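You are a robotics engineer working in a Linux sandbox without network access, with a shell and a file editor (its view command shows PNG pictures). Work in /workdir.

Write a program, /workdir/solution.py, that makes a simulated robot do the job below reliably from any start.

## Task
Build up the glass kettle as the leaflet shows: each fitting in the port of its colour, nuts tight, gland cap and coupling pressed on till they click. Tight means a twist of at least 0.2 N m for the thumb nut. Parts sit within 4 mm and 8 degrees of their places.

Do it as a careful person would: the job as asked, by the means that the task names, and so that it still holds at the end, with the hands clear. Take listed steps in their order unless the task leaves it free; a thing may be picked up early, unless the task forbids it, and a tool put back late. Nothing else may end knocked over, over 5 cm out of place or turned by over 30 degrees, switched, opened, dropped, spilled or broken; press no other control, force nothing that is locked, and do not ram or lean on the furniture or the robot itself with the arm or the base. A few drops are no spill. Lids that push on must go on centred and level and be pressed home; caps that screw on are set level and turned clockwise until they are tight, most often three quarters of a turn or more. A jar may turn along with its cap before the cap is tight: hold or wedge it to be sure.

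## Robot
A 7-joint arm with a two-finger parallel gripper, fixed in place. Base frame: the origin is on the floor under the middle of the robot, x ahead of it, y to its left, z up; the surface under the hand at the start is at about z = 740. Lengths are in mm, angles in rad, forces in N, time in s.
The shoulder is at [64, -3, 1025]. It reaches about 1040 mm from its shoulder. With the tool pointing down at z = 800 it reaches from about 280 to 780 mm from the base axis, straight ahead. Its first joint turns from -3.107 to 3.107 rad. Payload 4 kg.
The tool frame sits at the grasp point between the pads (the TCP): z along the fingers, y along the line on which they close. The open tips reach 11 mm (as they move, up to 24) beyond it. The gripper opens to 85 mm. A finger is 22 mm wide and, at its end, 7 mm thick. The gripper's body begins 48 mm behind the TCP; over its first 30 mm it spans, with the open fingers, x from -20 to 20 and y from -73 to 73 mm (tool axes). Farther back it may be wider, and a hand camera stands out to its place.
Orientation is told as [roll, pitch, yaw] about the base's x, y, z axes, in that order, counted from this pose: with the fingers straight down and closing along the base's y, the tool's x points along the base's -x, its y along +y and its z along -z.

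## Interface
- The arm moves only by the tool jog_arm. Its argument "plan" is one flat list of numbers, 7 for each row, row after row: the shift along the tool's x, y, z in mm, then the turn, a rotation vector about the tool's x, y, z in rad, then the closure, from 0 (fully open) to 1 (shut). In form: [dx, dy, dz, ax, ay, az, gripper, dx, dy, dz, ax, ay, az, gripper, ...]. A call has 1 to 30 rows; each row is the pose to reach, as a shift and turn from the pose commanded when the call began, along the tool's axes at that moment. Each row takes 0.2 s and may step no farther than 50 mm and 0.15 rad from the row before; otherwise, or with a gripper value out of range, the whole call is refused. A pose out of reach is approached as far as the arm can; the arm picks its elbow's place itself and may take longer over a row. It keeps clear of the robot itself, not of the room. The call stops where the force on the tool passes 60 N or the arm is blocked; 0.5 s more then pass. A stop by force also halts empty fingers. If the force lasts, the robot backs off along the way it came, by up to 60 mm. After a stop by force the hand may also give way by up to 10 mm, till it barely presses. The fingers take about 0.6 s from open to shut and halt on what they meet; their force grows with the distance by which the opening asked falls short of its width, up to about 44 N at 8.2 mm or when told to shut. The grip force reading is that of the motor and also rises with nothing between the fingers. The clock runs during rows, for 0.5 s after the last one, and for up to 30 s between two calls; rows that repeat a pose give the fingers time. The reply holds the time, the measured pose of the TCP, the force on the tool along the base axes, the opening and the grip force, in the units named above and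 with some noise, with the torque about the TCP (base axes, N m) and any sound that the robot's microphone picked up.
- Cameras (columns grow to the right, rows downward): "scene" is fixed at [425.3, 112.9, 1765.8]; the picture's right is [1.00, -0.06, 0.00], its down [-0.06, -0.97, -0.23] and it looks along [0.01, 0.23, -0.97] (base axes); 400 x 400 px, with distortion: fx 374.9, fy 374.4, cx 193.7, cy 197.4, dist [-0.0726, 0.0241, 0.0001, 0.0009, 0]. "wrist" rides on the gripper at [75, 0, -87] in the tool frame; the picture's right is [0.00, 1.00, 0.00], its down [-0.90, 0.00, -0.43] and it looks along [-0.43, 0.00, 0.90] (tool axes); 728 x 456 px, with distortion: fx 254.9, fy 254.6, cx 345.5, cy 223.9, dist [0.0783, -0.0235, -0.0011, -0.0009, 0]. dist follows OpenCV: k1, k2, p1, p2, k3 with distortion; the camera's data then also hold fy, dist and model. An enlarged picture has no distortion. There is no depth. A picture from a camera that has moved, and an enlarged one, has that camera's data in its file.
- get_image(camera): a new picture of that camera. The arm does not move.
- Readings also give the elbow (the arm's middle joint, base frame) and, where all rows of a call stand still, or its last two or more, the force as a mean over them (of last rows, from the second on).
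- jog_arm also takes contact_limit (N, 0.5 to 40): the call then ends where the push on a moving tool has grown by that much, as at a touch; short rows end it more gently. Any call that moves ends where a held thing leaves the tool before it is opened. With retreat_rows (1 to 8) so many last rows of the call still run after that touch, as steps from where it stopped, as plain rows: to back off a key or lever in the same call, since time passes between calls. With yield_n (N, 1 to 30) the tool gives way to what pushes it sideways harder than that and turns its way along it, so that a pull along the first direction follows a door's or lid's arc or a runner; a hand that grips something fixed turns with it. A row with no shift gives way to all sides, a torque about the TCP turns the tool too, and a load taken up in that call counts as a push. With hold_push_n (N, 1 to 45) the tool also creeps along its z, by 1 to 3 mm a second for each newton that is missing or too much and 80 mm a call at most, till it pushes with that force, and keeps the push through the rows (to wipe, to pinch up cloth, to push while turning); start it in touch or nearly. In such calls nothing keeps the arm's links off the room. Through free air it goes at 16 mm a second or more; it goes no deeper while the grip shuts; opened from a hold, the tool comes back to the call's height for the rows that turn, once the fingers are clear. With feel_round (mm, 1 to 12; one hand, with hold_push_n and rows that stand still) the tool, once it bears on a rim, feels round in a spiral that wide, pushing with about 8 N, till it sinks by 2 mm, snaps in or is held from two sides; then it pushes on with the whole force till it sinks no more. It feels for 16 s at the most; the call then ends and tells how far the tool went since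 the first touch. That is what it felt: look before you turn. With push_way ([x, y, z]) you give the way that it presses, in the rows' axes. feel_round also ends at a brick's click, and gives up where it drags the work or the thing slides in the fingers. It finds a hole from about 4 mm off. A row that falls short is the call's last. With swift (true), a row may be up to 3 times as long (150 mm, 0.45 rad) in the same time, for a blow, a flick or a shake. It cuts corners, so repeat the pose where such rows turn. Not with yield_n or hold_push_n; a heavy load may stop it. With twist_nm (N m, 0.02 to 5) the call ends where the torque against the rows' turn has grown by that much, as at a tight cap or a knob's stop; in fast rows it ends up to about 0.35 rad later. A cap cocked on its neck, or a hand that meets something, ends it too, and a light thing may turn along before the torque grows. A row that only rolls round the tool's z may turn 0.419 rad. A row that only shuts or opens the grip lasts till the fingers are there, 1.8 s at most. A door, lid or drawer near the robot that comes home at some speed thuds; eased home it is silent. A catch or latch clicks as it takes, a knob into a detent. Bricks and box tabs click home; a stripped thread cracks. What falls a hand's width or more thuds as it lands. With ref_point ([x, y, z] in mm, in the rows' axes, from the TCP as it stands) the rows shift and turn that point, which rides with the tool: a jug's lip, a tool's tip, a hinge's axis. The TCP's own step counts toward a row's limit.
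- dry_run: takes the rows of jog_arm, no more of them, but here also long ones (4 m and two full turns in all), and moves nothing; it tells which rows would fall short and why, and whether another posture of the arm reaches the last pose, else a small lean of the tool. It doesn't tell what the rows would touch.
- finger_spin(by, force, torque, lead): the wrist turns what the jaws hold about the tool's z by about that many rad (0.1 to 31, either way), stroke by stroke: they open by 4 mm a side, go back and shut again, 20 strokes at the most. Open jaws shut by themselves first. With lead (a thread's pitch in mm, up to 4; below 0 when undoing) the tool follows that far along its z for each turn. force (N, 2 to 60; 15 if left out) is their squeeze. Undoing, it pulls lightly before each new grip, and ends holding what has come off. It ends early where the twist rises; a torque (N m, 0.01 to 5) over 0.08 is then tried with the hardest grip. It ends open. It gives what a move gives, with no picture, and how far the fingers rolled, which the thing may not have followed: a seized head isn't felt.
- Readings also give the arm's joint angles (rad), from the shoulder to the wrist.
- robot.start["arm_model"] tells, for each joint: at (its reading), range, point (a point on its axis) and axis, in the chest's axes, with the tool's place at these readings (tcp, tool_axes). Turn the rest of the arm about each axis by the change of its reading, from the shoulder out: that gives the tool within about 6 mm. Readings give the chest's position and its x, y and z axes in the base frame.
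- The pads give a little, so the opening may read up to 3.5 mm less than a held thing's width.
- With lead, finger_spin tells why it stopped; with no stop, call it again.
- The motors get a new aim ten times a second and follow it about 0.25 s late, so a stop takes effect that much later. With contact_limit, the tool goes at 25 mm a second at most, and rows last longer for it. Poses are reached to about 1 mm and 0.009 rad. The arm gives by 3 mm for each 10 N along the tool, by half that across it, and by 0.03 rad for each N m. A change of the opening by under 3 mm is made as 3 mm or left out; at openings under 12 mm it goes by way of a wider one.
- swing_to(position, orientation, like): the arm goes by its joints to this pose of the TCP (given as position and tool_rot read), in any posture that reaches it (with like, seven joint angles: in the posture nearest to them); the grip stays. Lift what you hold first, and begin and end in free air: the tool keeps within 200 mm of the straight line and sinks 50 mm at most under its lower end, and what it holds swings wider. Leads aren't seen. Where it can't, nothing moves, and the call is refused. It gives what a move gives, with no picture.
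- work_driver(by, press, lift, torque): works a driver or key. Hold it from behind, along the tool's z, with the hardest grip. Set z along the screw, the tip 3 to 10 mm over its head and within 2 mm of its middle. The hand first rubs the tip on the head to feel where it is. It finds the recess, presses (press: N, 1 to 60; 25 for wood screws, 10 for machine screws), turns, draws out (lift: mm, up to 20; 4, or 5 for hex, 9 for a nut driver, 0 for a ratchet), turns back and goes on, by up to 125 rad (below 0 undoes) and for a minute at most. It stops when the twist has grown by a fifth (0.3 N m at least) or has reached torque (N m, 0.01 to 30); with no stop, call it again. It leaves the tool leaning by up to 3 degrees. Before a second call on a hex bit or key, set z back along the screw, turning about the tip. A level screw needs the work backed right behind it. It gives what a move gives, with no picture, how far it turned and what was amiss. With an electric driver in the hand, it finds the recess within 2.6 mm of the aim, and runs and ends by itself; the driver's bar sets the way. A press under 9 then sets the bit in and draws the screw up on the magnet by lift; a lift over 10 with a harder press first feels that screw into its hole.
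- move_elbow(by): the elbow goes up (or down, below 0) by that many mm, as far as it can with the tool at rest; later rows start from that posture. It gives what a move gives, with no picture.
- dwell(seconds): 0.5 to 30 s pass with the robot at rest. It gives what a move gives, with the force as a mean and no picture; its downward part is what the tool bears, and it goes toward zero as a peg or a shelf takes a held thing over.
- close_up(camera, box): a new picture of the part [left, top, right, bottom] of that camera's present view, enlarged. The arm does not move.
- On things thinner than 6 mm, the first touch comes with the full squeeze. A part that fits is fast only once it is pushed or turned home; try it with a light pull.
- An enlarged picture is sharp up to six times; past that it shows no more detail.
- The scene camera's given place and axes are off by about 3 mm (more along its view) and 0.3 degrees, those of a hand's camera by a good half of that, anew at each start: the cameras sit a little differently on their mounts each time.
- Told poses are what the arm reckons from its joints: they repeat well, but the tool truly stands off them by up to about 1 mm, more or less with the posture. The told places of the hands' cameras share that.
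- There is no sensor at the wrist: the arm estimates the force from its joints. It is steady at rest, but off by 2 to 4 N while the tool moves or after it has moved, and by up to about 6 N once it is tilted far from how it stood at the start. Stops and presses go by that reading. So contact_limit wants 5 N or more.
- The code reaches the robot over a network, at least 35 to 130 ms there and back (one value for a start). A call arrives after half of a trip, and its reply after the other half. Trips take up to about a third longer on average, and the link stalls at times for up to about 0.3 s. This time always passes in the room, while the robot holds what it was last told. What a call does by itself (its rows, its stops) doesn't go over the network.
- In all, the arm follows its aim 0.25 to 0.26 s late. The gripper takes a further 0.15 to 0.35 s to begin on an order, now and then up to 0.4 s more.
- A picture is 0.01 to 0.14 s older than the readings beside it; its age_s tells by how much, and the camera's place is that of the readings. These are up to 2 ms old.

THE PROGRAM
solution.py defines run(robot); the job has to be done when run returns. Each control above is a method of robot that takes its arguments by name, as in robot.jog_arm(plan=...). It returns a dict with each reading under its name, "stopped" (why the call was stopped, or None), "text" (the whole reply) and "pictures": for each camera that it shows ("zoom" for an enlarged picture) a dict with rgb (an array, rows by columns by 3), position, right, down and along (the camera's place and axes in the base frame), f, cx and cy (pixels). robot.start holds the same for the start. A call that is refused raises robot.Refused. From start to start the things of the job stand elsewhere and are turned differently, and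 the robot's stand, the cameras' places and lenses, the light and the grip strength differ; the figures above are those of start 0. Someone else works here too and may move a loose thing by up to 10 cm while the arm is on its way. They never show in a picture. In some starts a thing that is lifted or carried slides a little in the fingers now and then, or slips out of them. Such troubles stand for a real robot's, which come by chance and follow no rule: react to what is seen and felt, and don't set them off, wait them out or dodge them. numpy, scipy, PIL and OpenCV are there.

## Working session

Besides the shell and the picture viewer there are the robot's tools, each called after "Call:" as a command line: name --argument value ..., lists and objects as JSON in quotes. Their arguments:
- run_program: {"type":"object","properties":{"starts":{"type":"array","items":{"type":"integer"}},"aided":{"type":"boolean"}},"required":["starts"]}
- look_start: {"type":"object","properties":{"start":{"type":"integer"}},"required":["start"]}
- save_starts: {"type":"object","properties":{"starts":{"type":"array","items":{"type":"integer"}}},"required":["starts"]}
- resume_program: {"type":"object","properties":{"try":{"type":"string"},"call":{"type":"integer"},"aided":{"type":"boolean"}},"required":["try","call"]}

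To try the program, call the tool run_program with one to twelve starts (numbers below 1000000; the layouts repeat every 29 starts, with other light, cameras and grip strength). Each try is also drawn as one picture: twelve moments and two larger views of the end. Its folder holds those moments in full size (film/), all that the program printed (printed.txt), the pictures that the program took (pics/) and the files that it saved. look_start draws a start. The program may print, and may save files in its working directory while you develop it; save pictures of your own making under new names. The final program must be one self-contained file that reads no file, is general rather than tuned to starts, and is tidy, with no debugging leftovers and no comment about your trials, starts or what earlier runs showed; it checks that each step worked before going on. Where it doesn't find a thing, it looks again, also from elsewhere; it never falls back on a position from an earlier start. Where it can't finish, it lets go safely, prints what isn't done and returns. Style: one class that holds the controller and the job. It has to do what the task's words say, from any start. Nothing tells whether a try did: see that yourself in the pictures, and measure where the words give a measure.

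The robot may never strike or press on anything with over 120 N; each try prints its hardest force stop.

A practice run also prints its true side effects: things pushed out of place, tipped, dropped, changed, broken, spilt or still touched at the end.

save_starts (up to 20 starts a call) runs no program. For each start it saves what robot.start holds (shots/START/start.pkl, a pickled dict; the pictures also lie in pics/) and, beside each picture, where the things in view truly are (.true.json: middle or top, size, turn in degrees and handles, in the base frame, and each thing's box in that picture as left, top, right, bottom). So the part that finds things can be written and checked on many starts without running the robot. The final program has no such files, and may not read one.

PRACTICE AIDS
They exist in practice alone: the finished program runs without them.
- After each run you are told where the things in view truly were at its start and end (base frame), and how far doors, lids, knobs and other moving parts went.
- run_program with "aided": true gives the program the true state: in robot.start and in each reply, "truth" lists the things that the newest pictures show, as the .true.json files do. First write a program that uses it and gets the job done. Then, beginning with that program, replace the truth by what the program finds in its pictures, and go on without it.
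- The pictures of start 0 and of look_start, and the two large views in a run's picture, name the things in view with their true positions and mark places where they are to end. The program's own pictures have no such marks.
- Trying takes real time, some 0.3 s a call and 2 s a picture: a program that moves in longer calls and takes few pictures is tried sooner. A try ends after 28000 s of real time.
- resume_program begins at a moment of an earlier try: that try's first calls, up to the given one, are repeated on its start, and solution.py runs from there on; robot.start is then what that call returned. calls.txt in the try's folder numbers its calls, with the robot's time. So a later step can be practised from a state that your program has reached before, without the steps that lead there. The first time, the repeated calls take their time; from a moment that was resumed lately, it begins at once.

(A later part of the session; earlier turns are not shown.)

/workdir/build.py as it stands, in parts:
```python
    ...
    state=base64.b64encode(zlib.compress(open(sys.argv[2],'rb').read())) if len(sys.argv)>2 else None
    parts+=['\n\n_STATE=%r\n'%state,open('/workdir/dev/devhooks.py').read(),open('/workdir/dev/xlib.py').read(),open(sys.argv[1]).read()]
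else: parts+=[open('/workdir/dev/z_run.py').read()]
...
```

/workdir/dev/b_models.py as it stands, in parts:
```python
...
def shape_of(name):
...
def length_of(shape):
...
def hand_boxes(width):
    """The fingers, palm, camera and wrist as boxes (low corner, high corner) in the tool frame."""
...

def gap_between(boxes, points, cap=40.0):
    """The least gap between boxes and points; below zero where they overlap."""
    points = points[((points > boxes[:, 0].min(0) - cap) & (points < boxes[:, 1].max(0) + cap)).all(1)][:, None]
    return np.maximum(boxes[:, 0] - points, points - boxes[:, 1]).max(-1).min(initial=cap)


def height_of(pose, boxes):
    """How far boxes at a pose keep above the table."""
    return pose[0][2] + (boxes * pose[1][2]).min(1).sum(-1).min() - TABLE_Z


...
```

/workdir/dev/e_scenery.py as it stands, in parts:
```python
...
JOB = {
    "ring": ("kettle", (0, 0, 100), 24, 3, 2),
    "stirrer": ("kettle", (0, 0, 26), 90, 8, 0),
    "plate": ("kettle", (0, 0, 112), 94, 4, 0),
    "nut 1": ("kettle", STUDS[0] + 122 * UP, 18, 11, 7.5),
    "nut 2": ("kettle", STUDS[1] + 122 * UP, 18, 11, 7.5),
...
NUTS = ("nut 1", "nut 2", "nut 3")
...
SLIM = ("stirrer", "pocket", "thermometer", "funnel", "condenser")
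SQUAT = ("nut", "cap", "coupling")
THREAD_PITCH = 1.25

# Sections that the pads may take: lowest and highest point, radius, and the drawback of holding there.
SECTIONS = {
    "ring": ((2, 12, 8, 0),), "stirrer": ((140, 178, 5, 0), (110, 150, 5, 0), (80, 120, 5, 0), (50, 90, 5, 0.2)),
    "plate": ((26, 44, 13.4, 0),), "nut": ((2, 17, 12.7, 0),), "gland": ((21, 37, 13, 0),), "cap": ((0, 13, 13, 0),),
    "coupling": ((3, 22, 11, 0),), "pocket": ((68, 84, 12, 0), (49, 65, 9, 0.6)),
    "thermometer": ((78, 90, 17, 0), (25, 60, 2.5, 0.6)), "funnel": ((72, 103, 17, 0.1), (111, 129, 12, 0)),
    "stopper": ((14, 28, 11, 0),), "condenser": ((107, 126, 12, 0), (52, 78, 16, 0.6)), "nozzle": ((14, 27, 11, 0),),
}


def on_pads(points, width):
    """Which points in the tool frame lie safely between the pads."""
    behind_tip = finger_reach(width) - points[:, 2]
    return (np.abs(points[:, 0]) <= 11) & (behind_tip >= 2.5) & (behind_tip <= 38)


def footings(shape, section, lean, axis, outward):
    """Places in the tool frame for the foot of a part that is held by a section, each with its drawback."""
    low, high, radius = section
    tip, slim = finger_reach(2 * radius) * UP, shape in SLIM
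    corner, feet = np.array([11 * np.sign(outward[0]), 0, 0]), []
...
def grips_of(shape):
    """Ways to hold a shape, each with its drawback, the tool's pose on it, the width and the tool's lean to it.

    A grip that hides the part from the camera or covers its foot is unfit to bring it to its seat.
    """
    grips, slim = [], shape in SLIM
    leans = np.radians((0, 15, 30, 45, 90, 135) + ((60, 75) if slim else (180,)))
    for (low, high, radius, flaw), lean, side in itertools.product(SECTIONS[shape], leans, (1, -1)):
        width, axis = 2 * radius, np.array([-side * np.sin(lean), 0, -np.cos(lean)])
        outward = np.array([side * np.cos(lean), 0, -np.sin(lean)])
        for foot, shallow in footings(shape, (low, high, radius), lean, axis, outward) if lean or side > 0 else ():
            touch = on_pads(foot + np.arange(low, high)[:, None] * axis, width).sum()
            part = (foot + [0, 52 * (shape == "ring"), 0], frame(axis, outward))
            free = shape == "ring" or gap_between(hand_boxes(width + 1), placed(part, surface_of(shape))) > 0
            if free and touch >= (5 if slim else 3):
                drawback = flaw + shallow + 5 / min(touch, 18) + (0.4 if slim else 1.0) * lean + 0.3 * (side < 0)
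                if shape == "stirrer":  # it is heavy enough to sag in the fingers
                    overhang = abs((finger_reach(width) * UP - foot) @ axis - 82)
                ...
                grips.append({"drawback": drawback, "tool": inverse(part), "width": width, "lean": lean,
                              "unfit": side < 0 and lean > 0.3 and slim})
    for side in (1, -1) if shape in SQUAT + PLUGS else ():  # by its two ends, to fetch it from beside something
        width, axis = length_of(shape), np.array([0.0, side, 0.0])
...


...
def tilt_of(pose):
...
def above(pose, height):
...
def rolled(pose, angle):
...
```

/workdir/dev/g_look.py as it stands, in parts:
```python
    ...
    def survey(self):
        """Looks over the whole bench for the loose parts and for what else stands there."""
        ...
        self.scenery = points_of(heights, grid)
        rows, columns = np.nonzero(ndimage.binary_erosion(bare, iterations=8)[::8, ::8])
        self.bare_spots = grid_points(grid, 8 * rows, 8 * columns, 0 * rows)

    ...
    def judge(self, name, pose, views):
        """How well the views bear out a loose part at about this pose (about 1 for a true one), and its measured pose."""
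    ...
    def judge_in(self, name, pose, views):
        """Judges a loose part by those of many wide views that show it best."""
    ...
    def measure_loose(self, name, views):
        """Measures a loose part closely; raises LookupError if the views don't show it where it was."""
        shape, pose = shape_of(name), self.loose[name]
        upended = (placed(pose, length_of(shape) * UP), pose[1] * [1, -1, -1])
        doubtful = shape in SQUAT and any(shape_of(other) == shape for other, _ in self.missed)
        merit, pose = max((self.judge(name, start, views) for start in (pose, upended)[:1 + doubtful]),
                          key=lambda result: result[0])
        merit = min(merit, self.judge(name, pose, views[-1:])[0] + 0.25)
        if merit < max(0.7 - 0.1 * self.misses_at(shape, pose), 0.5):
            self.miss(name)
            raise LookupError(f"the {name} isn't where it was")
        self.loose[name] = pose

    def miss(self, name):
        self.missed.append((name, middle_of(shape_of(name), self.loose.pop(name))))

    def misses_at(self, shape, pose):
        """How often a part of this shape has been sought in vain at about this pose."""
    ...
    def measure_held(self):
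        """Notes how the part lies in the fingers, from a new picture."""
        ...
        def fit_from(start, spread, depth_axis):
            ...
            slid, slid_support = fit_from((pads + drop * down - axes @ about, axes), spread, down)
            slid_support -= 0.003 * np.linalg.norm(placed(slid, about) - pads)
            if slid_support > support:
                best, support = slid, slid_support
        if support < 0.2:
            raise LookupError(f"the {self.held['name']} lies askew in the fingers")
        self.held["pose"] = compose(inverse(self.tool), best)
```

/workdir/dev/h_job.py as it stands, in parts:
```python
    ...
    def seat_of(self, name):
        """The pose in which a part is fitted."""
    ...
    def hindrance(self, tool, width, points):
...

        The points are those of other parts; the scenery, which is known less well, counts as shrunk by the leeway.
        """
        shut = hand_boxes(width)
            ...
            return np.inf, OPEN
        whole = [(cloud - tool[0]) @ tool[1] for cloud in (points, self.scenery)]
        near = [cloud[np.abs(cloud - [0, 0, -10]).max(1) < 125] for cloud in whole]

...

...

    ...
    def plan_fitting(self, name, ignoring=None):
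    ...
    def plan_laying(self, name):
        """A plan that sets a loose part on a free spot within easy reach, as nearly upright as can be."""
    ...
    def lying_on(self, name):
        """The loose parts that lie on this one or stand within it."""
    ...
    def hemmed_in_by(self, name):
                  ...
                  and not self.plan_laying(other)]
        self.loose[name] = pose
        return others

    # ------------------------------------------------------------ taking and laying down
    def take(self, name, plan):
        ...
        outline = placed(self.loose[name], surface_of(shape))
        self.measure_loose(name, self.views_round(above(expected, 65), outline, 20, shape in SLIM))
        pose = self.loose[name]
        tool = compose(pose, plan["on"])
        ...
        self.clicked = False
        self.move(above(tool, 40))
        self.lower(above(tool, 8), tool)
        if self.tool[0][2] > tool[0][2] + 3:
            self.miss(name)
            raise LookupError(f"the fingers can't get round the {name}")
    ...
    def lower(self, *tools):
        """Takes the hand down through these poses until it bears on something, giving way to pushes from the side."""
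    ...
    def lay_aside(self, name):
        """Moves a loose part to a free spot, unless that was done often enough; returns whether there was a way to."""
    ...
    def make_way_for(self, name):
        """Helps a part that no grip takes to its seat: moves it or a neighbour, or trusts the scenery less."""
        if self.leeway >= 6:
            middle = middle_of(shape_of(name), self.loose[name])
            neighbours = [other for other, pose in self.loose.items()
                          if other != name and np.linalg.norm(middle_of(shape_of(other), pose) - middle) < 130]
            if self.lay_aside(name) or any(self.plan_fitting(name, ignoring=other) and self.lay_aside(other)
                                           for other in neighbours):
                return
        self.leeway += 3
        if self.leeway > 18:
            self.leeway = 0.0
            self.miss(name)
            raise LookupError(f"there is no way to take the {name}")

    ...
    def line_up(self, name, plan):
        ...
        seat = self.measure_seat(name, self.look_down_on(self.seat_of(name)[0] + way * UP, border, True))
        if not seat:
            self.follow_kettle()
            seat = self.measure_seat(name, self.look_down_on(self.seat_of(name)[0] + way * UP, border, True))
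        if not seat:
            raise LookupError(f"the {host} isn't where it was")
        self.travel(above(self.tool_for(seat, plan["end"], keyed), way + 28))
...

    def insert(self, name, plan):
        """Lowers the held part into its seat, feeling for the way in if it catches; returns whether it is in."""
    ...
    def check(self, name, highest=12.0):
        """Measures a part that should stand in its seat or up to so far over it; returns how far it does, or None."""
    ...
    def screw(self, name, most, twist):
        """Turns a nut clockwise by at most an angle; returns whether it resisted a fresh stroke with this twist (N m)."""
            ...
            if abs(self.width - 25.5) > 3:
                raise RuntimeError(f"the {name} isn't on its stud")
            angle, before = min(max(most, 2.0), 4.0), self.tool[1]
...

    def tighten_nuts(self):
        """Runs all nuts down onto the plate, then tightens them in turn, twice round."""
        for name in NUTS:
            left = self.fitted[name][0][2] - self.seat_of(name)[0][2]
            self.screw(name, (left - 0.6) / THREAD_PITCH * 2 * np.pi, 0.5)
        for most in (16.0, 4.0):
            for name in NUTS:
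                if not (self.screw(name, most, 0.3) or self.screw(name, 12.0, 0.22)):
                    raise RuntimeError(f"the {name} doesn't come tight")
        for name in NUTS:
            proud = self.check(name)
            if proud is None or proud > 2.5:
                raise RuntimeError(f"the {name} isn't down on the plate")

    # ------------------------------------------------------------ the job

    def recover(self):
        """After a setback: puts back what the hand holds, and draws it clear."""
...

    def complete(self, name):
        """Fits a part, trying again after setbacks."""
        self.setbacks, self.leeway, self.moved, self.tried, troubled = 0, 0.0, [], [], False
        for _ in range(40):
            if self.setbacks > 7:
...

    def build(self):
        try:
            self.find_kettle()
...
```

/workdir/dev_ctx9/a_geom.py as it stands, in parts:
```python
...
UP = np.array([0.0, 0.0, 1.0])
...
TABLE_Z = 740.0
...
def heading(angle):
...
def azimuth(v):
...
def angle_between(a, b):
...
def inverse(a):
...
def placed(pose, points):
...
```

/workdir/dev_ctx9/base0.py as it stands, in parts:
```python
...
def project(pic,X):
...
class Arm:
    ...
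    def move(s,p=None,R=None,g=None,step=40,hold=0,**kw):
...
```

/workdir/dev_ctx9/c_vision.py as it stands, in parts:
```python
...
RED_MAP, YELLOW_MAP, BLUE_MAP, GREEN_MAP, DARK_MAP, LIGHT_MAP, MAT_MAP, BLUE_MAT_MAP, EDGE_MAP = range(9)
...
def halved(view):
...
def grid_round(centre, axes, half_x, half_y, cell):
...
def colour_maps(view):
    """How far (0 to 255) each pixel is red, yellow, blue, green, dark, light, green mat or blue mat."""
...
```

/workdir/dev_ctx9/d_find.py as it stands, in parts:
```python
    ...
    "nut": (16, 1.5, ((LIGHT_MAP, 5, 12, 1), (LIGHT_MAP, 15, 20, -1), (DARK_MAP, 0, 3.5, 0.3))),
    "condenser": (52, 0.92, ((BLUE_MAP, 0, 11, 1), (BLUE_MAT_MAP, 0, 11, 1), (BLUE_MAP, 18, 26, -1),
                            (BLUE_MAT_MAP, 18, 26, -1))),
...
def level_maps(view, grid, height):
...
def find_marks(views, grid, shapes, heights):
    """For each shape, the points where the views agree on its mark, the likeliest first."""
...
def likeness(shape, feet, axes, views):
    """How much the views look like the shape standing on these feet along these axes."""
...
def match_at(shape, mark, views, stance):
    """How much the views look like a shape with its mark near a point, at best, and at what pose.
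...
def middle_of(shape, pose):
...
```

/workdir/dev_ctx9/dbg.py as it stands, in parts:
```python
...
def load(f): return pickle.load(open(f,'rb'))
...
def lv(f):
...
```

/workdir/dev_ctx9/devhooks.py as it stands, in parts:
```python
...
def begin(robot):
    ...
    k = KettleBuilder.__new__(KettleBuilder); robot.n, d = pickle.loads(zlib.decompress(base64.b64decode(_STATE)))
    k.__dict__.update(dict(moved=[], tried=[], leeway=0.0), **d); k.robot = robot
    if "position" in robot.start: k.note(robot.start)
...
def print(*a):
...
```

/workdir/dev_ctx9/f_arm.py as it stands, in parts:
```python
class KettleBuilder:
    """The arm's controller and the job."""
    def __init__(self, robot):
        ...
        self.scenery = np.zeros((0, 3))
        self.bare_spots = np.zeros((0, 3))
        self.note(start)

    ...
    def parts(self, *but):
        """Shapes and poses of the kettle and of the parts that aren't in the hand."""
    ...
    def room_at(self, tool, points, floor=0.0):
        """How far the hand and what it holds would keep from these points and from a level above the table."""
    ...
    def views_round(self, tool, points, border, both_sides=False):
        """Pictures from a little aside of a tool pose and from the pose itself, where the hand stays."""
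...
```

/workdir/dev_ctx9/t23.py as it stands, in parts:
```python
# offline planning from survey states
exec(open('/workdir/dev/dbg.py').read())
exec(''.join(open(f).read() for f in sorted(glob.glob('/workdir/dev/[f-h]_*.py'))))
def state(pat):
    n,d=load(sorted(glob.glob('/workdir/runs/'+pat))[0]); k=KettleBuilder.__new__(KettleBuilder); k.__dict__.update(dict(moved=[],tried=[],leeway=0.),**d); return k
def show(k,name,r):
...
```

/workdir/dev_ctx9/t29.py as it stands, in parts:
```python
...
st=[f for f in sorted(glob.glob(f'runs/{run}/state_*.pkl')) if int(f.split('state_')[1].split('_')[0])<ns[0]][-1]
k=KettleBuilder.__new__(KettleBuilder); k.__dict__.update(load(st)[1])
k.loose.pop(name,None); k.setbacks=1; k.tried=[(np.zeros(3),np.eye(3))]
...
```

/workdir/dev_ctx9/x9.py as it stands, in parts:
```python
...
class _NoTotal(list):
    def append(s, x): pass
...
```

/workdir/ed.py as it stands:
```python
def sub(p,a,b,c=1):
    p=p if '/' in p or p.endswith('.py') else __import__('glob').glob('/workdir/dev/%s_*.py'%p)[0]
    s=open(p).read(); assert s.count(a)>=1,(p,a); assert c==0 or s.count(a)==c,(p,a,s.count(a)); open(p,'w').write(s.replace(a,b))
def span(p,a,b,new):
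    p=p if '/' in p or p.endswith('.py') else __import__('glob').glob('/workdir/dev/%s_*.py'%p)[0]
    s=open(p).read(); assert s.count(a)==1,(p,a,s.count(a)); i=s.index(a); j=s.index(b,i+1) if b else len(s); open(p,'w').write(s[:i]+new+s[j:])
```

```bash
cd /workdir && rm -rf dev_ctx10 && cp -r dev dev_ctx10 && cat > /tmp/e1.py <<'E'
import sys; sys.path.insert(0,'/workdir')
from ed import *
sub('d','((BLUE_MAP, 0, 11, 1), (BLUE_MAT_MAP, 0, 11, 1),','((BLUE_MAP, 0, 11, 1.6), (BLUE_MAT_MAP, 0, 11, 1),')
span('e','# Sections that the pads may take','def on_pads','''# Sections that the pads may take: lowest and highest point, radius, and the drawback of holding there.
# Those with a drawback over 1 only serve to fetch a part from beside something.
SECTIONS = {
    "ring": ((2, 12, 8, 0),),
    "stirrer": ((140, 178, 5, 0), (110, 150, 5, 0), (80, 120, 5, 0), (50, 90, 5, 0.2)),
    "plate": ((26, 44, 13.4, 0),),
    "nut": ((2, 17, 12.7, 0),),
    "gland": ((21, 37, 13, 0),),
    "cap": ((0, 13, 13, 0),),
    "coupling": ((3, 22, 11, 0),),
    "pocket": ((68, 84, 12, 0), (49, 65, 9, 0.6), (14, 42, 4.5, 1.2)),
    "thermometer": ((78, 90, 17, 0), (25, 60, 2.5, 0.6)),
    "funnel": ((72, 103, 17, 0.1), (111, 129, 12, 0), (34, 43, 12, 1.2)),
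    "stopper": ((14, 28, 11, 0),),
    "condenser": ((107, 126, 12, 0), (52, 78, 16, 0.6), (22, 31, 12, 1.2)),
    "nozzle": ((14, 27, 11, 0),),
}


''')
sub('e','"unfit": side < 0 and lean > 0.3 and slim}','"unfit": flaw > 1 or side < 0 and lean > 0.3 and slim}')
sub('g','''        rows, columns = np.nonzero(ndimage.binary_erosion(bare''','''        ground = sum(level_maps(view, grid, 0) for view in wide)
        bare &= ground[..., MAT_MAP] > ground[..., BLUE_MAT_MAP]
        rows, columns = np.nonzero(ndimage.binary_erosion(bare''')
span('g','''        upended = (placed(pose, length_of''','''        self.loose[name] = pose

    def miss''','''        upended = (placed(pose, length_of(shape) * UP), pose[1] * [1, -1, -1])
        doubtful = shape in SQUAT and any(shape_of(other) == shape for other, _ in self.missed)
        sideways = heading(azimuth(pose[1][:, 2]) + np.pi / 2)
        rolled_off = [(pose[0] + way * sideways, pose[1]) for way in (-22, -11, 11, 22) if tilt_of(pose) > 1]
        for starts in ((pose, upended)[:1 + doubtful], rolled_off):
            for merit, found in sorted((self.judge(name, start, views) for start in starts), key=lambda r: -r[0])[:1]:
                merit = min(merit, self.judge(name, found, views[-1:])[0] + 0.25)
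                if merit >= max(0.7 - 0.1 * self.misses_at(shape, found), 0.5):
                    self.loose[name] = found
                    return
        self.miss(name)
        raise LookupError(f"the {name} isn't where it was")
XX''')
sub('g','''XX        self.loose[name] = pose

    def miss''','''
    def miss''')
sub('g','''            slid_support -= 0.003 * np.linalg.norm(placed(slid, about) - pads)
''','''            slid_support -= 0.003 * np.linalg.norm(placed(slid, about) - pads)
            slid_support -= 0.35 * angle_between(slid[1][:, 2], pose[1][:, 2]) * (shape != "stirrer")
''')
sub('g','''        if support < 0.2:
            raise LookupError(f"the {self.held''','''        if shape == "plate":  # it can turn about its own axis
            best, support = max((fit_from(rolled(best, angle), [0.3, 0.5, 0.5, 0.01, 0.001, 0.03], best[1][:, 2])
                                 for angle in np.linspace(-0.2, 0.2, 11)), key=lambda result: result[1])
        if support < 0.2:
            raise LookupError(f"the {self.held''')
sub('h','''        if not seat:
            raise LookupError(f"the {host} isn't where it was")
''','''        if not seat:
            raise LookupError(f"the {host} isn't where it was")
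        if not steep:
            self.measure_held()
''')
E
python3 /tmp/e1.py && cat > dev/t39.py <<'E'
# least leeway for fitting and for laying, for parts that have no plan at leeway 0
exec(open('/workdir/dev/t23.py').read().split("if __name__")[0])
for s in sys.argv[1:]:
    k=state(f'*_start{s}/state_*survey.pkl'); out=[]; t0=time.process_time()
    for name in JOB:
        if name in k.loose:
            k.leeway=0
            if not k.plan_fitting(name):
                f=l=None
                for k.leeway in np.arange(0,19,3.):
                    if f is None and k.leeway and (r:=k.plan_fitting(name)): f='fit%d %s'%(k.leeway,show(k,'',r))
                    if l is None and (r:=k.plan_laying(name)): l='lay%d %s'%(k.leeway,show(k,'',r))
                    if f and l: break
                out.append('[%s %s %s %s]'%(name,k.lying_on(name) or '',f,l))
            k.loose.pop(name)
        else: out.append(name+' UNSEEN')
        k.fitted[name]=k.seat_of(name)
    print(s,int(s)%29,' '.join(out),'cpu %.0f'%(time.process_time()-t0),flush=True)
E
export OMP_NUM_THREADS=1; (timeout 570 python3 dev/t39.py 165 97 98 99 100 101 102 103 104 116 117 118 119 120 121 122 123 > /tmp/a.txt 2>&1 & timeout 570 python3 dev/t39.py 145 146 147 148 149 150 151 152 153 154 156 163 164 177 180 > /tmp/b.txt 2>&1; wait); cat /tmp/a.txt /tmp/b.txt
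```

```text
165 20 [pocket  fit6 :3.8/l75/o8/s8 lay0 :3.1/l75] cpu 34
97 10 [nut 3  fit3 :3.4/l45/o8 lay3 :3.4/l45/o8] cpu 64
98 11 [funnel  fit6 :2.9/l75 lay0 :2.9/l75] cpu 38
99 12 [pocket  None lay0 :3.2/l75] cpu 31
100 13  cpu 32
101 14 [gland  fit3 :2.0 lay3 :1.8] cpu 64
102 15  cpu 33
103 16 [cap  fit6 :2.7/l30 lay6 :2.5/l30] cpu 60
104 17  cpu 30
116 0  cpu 26
117 1 [funnel  fit3 :2.7/l90/o8/s4 lay0 :3.3/l135/o8] cpu 35
118 2 nut 3 UNSEEN [thermometer  None lay0 :3.3/l135] cpu 29
145 0  cpu 27
146 1  cpu 27
147 2 nut 3 UNSEEN [thermometer  None lay0 :3.2/l135] cpu 28
148 3 [nut 2  fit18 :7.8/l45/o8 lay18 :7.8/l45/o8] [gland  fit3 :0.9 lay3 :0.8] [pocket  None lay0 :2.9/l135/o8] cpu 213
149 4 [gland  fit3 :0.9 lay3 :0.8] [condenser  None lay0 :2.8/l90] cpu 61
150 5  cpu 30
151 6 [condenser  None lay0 :2.9/l90] cpu 41
152 7 [nut 3  fit3 :1.6/o8 lay3 :1.5/o8] cpu 64
153 8  cpu 28
154 9 ring UNSEEN stirrer UNSEEN plate UNSEEN nut 1 UNSEEN nut 2 UNSEEN nut 3 UNSEEN gland UNSEEN cap UNSEEN coupling UNSEEN pocket UNSEEN thermometer UNSEEN funnel UNSEEN stopper UNSEEN cpu 3
156 11 [funnel  fit3 :3.2/l75/o8 lay0 :2.9/l75] cpu 37
```

```bash
cd /workdir && cat > /tmp/e2.py <<'E'
import sys; sys.path.insert(0,'/workdir')
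from ed import *
span('e','def gap_between(','def height_of','''def gaps_between(boxes, points):
    """How far each point lies from the nearest of some boxes; below zero within one."""
    return np.maximum(boxes[:, 0] - points[:, None], points[:, None] - boxes[:, 1]).max(-1).min(-1)


def gap_between(boxes, points, cap=40.0):
    near = ((points > boxes[:, 0].min(0) - cap) & (points < boxes[:, 1].max(0) + cap)).all(1)
    return gaps_between(boxes, points[near]).min(initial=cap)


''')
sub('f','''        self.bare_spots = np.zeros((0, 3))
''','''        self.touched = np.zeros((0, 3))
        self.bare_spots = np.zeros((0, 3))
''')
sub('h','''        The points are those of other parts; the scenery, which is known less well, counts as shrunk by the leeway.
''','''        The points are those of other parts. The scenery is known less well, and counts as shrunk by the leeway
        except where the hand has touched it.
''')
sub('h','for cloud in (points, self.scenery)]','for cloud in (np.vstack([points, self.touched]), self.scenery)]')
sub('h','''        self.measure_loose(name, self.views_round(above(expected, 65), outline, 20, shape in SLIM))
''','''        height = next((up for up in (65, 85, 105) if self.room_at(above(expected, up), self.scenery) > 0), 125)
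        self.measure_loose(name, self.views_round(above(expected, height), outline, 20, shape in SLIM))
''')
sub('h','''        self.move(above(tool, 40))
        self.lower(above(tool, 8), tool)
        if self.tool[0][2] > tool[0][2] + 3:
''','''        self.move(above(tool, height if self.leeway or height > 65 else 40))
        self.lower(above(tool, 8), tool)
        if self.tool[0][2] > tool[0][2] + 3:
            gaps = gaps_between(hand_boxes(opening), placed(inverse(self.tool), self.scenery))
            self.touched = np.vstack([self.touched, self.scenery[gaps < 8]])
''')
span('h','''        if self.leeway >= 6:
''','''            self.miss(name)
            raise LookupError(f"there is no way''','''        middle = middle_of(shape_of(name), self.loose[name])
        neighbours = [other for other, pose in self.loose.items()
                      if other != name and np.linalg.norm(middle_of(shape_of(other), pose) - middle) < 130]
        if 3 * self.moved.count(name) <= self.leeway and self.lay_aside(name):
            return
        if any(self.plan_fitting(name, ignoring=other) and self.lay_aside(other) for other in neighbours):
            return
        self.leeway += 3
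        if self.leeway > 18:
            self.leeway, self.touched = 0.0, self.touched[:0]
''')
sub('h','''raise RuntimeError(f"the {name} isn't on its stud")''','''raise LookupError(f"the {name} isn't on its stud")''')
span('h','    def tighten_nuts(self):','    def recover','''    def screw_nuts(self):
        """Runs all nuts down onto the plate, then tightens them in turn, twice round."""
        for name in NUTS:
            left = self.fitted[name][0][2] - self.seat_of(name)[0][2]
            self.screw(name, (left - 0.6) / THREAD_PITCH * 2 * np.pi, 0.5)
        for most in (16.0, 4.0):
            for name in NUTS:
                if not (self.screw(name, most, 0.3) or self.screw(name, 12.0, 0.22)):
                    raise LookupError(f"the {name} doesn't come tight")
        for name in NUTS:
            proud = self.check(name)
            if proud is None or proud > 2.5:
                raise LookupError(f"the {name} isn't down on the plate")

    # ------------------------------------------------------------ the job

''')
sub('h','''        self.setbacks, self.leeway, self.moved, self.tried, troubled = 0, 0.0, [], [], False
''','''        self.setbacks, self.leeway, self.moved, self.tried, self.touched = 0, 0.0, [], [], self.touched[:0]
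        troubled = False
''')
sub('h','''    def build(self):
''','''    def tighten_nuts(self):
        """Screws the nuts tight, trying again after setbacks."""
        for _ in range(3):
            try:
                return self.screw_nuts()
            except LookupError as setback:
                print(f"Trying again: {setback}.")
                self.strayed = True
                self.recover()
                for name in NUTS:
                    if self.check(name) is None:
                        self.missed.append((name, self.fitted.pop(name)[0]))
                        self.complete(name)
        raise RuntimeError("the nuts can't be tightened")

    def build(self):
''')
for f in ('dev/t23.py',): sub(f,'dict(moved=[],tried=[],leeway=0.)','dict(moved=[],tried=[],leeway=0.,touched=np.zeros((0,3)))')
sub('dev/devhooks.py','dict(moved=[], tried=[], leeway=0.0)','dict(moved=[], tried=[], leeway=0.0, touched=np.zeros((0, 3)))')
sub('dev/t29.py',"k.__dict__.update(load(st)[1])","k.__dict__.update(dict(touched=np.zeros((0,3))),**load(st)[1])")
E
python3 /tmp/e2.py; export OMP_NUM_THREADS=1; sed -n '/def measure_loose/,/def miss(/p' dev/g_look.py; (python3 dev/t29.py 035_start154 condenser 834 839 846 853 & python3 dev/t32.py 035_start156 plate; wait); python3 dev/t32.py 035_start180 pocket
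```

```text
    def measure_loose(self, name, views):
        """Measures a loose part closely; raises LookupError if the views don't show it where it was."""
        shape, pose = shape_of(name), self.loose[name]
        upended = (placed(pose, length_of(shape) * UP), pose[1] * [1, -1, -1])
        doubtful = shape in SQUAT and any(shape_of(other) == shape for other, _ in self.missed)
        sideways = heading(azimuth(pose[1][:, 2]) + np.pi / 2)
        rolled_off = [(pose[0] + way * sideways, pose[1]) for way in (-22, -11, 11, 22) if tilt_of(pose) > 1]
        for starts in ((pose, upended)[:1 + doubtful], rolled_off):
            for merit, found in sorted((self.judge(name, start, views) for start in starts), key=lambda r: -r[0])[:1]:
                merit = min(merit, self.judge(name, found, views[-1:])[0] + 0.25)
                if merit >= max(0.7 - 0.1 * self.misses_at(shape, found), 0.5):
                    self.loose[name] = found
                    return
        self.miss(name)
        raise LookupError(f"the {name} isn't where it was")

    def miss(self, name):
156 229 plate old [0.04 0.28 0.08] [-0.05 -0.73  0.01] 0.30 | new [-0.   0.1  0.3] [ 0.  -0.5  4.6] 0.66 t12
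156 277 plate old [-0.39 -0.05 -0.18] [ 0.04  0.15 -0.04] 0.28 | new [-0.4  0.1 -0.1] [ 0.   0.2 -3.4] 0.66 t13
  judged 0.42 [224. 437. 761.] 100
  judged 0.3 [177. 386. 758.] 94
  judged 0.21 [ 39. 242. 803.] 0
  judged -0.02 [ 59. 605. 802.] 0
  judged 0.0 [277. 583. 759.] 90
  judged 0.0 [147. 601. 941.] 0
  judged 0.17 [-14. 299. 807.] 0
  judged 0.0 [293. 518. 767.] 73
  judged 0.0 [284. 512. 805.] 0
  judged 0.25 [291. 509. 763.] 76
  judged 0.26 [ 55. 603. 763.] 97
  judged 0.32 [214. 518. 758.] 95
  judged 0.14 [106. 339. 924.] 0
  judged 0.21 [126. 340. 954.] 19
  judged 0.08 [170. 392. 761.] 99
  judged 0.2 [220. 498. 855.] 0
  judged 0.11 [-36. 425. 806.] 0
  judged 0.1 [231. 543. 852.] 0
  judged 0.18 [250. 459. 758.] 83
  judged 0.11 [169. 377. 755.] 89
  judged 0.03 [138. 342. 755.] 91
  judged 0.22 [151. 431. 814.] 0
  judged -0.01 [ 86. 573. 802.] 0
  judged 0.0 [250. 553. 969.] 0
  judged 0.06 [123. 569. 802.] 0
  judged 0.24 [168. 560. 914.] 0
  judged 0.29 [125. 576. 802.] 0
  judged 0.12 [ 74. 284. 872.] 40
  judged 0.13 [ 62. 276. 869.] 0
  judged 0.17 [209. 447. 879.] 0
035_start154 kettle [514. 268. 740.] None 34.81435489654541
180 669 pocket old [-5.88  0.39  7.29] [ -0.02 -14.78   0.05] 0.46 | new [1.1 0.9 0.4] [-0.   0.2  0. ] 0.39 t4
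180 867 pocket old [0.21 0.38 0.07] [-0.01 -0.1   0.01] 0.68 | new [0.2 0.4 0.1] [-0.  -0.1  0. ] 0.67 t4Traceback (most recent call last):
  File "/tmp/e2.py", line 3, in <module>
    span('e','def gap_between(','def height_of','''def gaps_between(boxes, points):
    ~~~~^^^^^^^^^^^^^^^^^^^^^^^^^^^^^^^^^^^^^^^^^^^^^^^^^^^^^^^^^^^^^^^^^^^^^^^^^^^
        """How far each point lies from the nearest of some boxes; below zero within one."""
        ^^^^^^^^^^^^^^^^^^^^^^^^^^^^^^^^^^^^^^^^^^^^^^^^^^^^^^^^^^^^^^^^^^^^^^^^^^^^^^^^^^^^
    ...<7 lines>...
    
    
    ''')
    ^^^^
  File "/workdir/ed.py", line 6, in span
    s=open(p).read(); assert s.count(a)==1,(p,a,s.count(a)); i=s.index(a); j=s.index(b,i+1) if b else len(s); open(p,'w').write(s[:i]+new+s[j:])
                             ^^^^^^^^^^^^^
AssertionError: ('/workdir/dev/e_scenery.py', 'def gap_between(', 0)
```

```bash
cd /workdir && sed -i "s/^span('e','def gap_between('/span('b','def gap_between('/" /tmp/e2.py && python3 /tmp/e2.py && cat > dev/t40.py <<'E'
exec(open('/workdir/dev/dbg.py').read())
src=''.join(open(f).read() for f in sorted(glob.glob('/workdir/dev/[a-h]_*.py'))); exec(src)
run='035_start154'; k=KettleBuilder.__new__(KettleBuilder); k.__dict__.update(dict(touched=np.zeros((0,3))),**load(f'runs/{run}/state_815_stopper.pkl')[1])
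vs=[lv(f'runs/{run}/v{n:03d}.pkl') for n in (819,821,823)]
k.measure_loose('condenser',vs); p=k.loose['condenser']; print(middle_of('condenser',p),k.judge('condenser',p,vs)[0])
views=[lv(f'runs/{run}/v{n:03d}.pkl') for n in (834,839,846,853)]
k.loose.pop('condenser'); print('true',k.judge_in('condenser',p,views)[0])
coarse=[halved(v) for v in views]; c=middle_of('condenser',p)*[1,1,0]+TABLE_Z*UP
m=find_marks(coarse,grid_round(c,np.eye(3),190,190,2.5),['condenser','nozzle'],np.arange(6.,185,6.))
for s in m:
    d=np.linalg.norm(m[s]-placed(p,26*UP),axis=1); print(s,len(d),np.flatnonzero(d<25)[:5],d[d<25][:5].round())
print('likeness',likeness('condenser',p[0][None],p[1][None,:,2],coarse))
for mk in (placed(p,26*UP),placed(p,52*UP)):
    sc,q=match_at('condenser',mk,coarse,0); print(sc,middle_of('condenser',q),q[1][:,2],p[1][:,2])
v=coarse[0]; mp=colour_maps(v); px=project(v,placed(p,[[0,0,26],[0,0,60],[0,0,115],[0,0,10]]))[0].astype(int); print(mp[px[:,1],px[:,0]],MAT_MAP,BLUE_MAT_MAP,BLUE_MAP,LIGHT_MAP)
E
OMP_NUM_THREADS=1 python3 dev/t40.py
```

```text
[164.453 413.528 755.423] 0.7902533342051765
true 0.7770235718419012
condenser 119 [ 0 11] [16. 13.]
nozzle 5 [0] [2.]
likeness [0.223]
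0.3637130856513977 [176.512 387.91  755.989] [-0.671 -0.741 -0.006] [-0.977 -0.212 -0.011]
0.27668091654777527 [159.094 371.728 756.151] [-0.509 -0.859 -0.046] [-0.977 -0.212 -0.011]
[[  0   0 255   0   0   0   0   0]
 [  0   0   0   0   0 255   0   0]
 [  0   0   0   0   0 255   0   0]
 [  0   0   0   0   0 255   0   0]] 6 7 2 5
```

```bash
cd /workdir && python3 - <<'E'
import sys; sys.path.insert(0,'/workdir')
from ed import *
sub('d','((BLUE_MAP, 0, 11, 1.6),','((BLUE_MAP, 0, 11, 1),')
sub('dev/t23.py',"sorted(glob.glob('/workdir/runs/'+pat))[0]","min(glob.glob('/workdir/runs/'+pat),key=lambda f:(-int(f.split('/')[3][:3]),int(f.split('state_')[1].split('_')[0])))")
span('g','''        for starts in ((pose, upended)''','''        self.miss(name)
        raise LookupError(f"the {name} isn't where''','''        for starts in filter(len, ((pose, upended)[:1 + doubtful], rolled_off)):
            merit, pose = max((self.judge(name, start, views) for start in starts), key=lambda result: result[0])
            merit = min(merit, self.judge(name, pose, views[-1:])[0] + 0.25)
            if merit >= max(0.7 - 0.1 * self.misses_at(shape, pose), 0.5):
                self.loose[name] = pose
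                return
''')
E
export OMP_NUM_THREADS=1; (timeout 570 python3 dev/mock.py 165 154 156 > /tmp/m1.txt 2>&1 & timeout 570 python3 dev/mock.py 148 101 > /tmp/m2.txt 2>&1; wait); cat /tmp/m1.txt /tmp/m2.txt | cut -c1-200
```

```text
   lay aside pocket True
The kettle is built up.
165 calls 406 time 615 least room 1.8 ('thermometer', array([ 504., -230., 1013.])) cpu 79
   lay aside condenser True
The kettle is built up.
154 calls 390 time 598 least room 0.8 ('thermometer', array([ 485.,  229., 1013.])) cpu 54
   lay aside funnel True
The kettle is built up.
   unreachable [ 455.997  464.449 1136.019] [0.86 0.86 0.   0.34 0.   1.94 0.  ] rise nozzle
156 calls 400 time 613 least room -2.6 ('stirrer', array([275., 646., 847.])) cpu 71
   lay aside pocket True
   hemmed by nut 1 ['nut 2'] cpu 23
   lay aside nut 2 True
   lay aside gland False
The kettle is built up.
   unreachable [ 539.65   338.753 1166.004] [0.61 0.79 0.   0.38 0.   1.98 0.  ] rise nozzle
148 calls 420 time 639 least room -19.8 ('stirrer', array([489., 429., 848.])) cpu 128
   lay aside gland False
The kettle is built up.
   unreachable [ 539.834  338.005 1166.146] [0.61 0.79 0.   0.38 0.   1.97 0.  ] rise nozzle
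101 calls 383 time 583 least room -10.7 ('stirrer', array([385., 513., 847.])) cpu 162
```

```bash
cd /workdir && rm -rf runs/*/pics; python3 build.py dev/x5.py && python3 -c "import ast;ast.parse(open('solution.py').read())"
```

```text
(no output)
```

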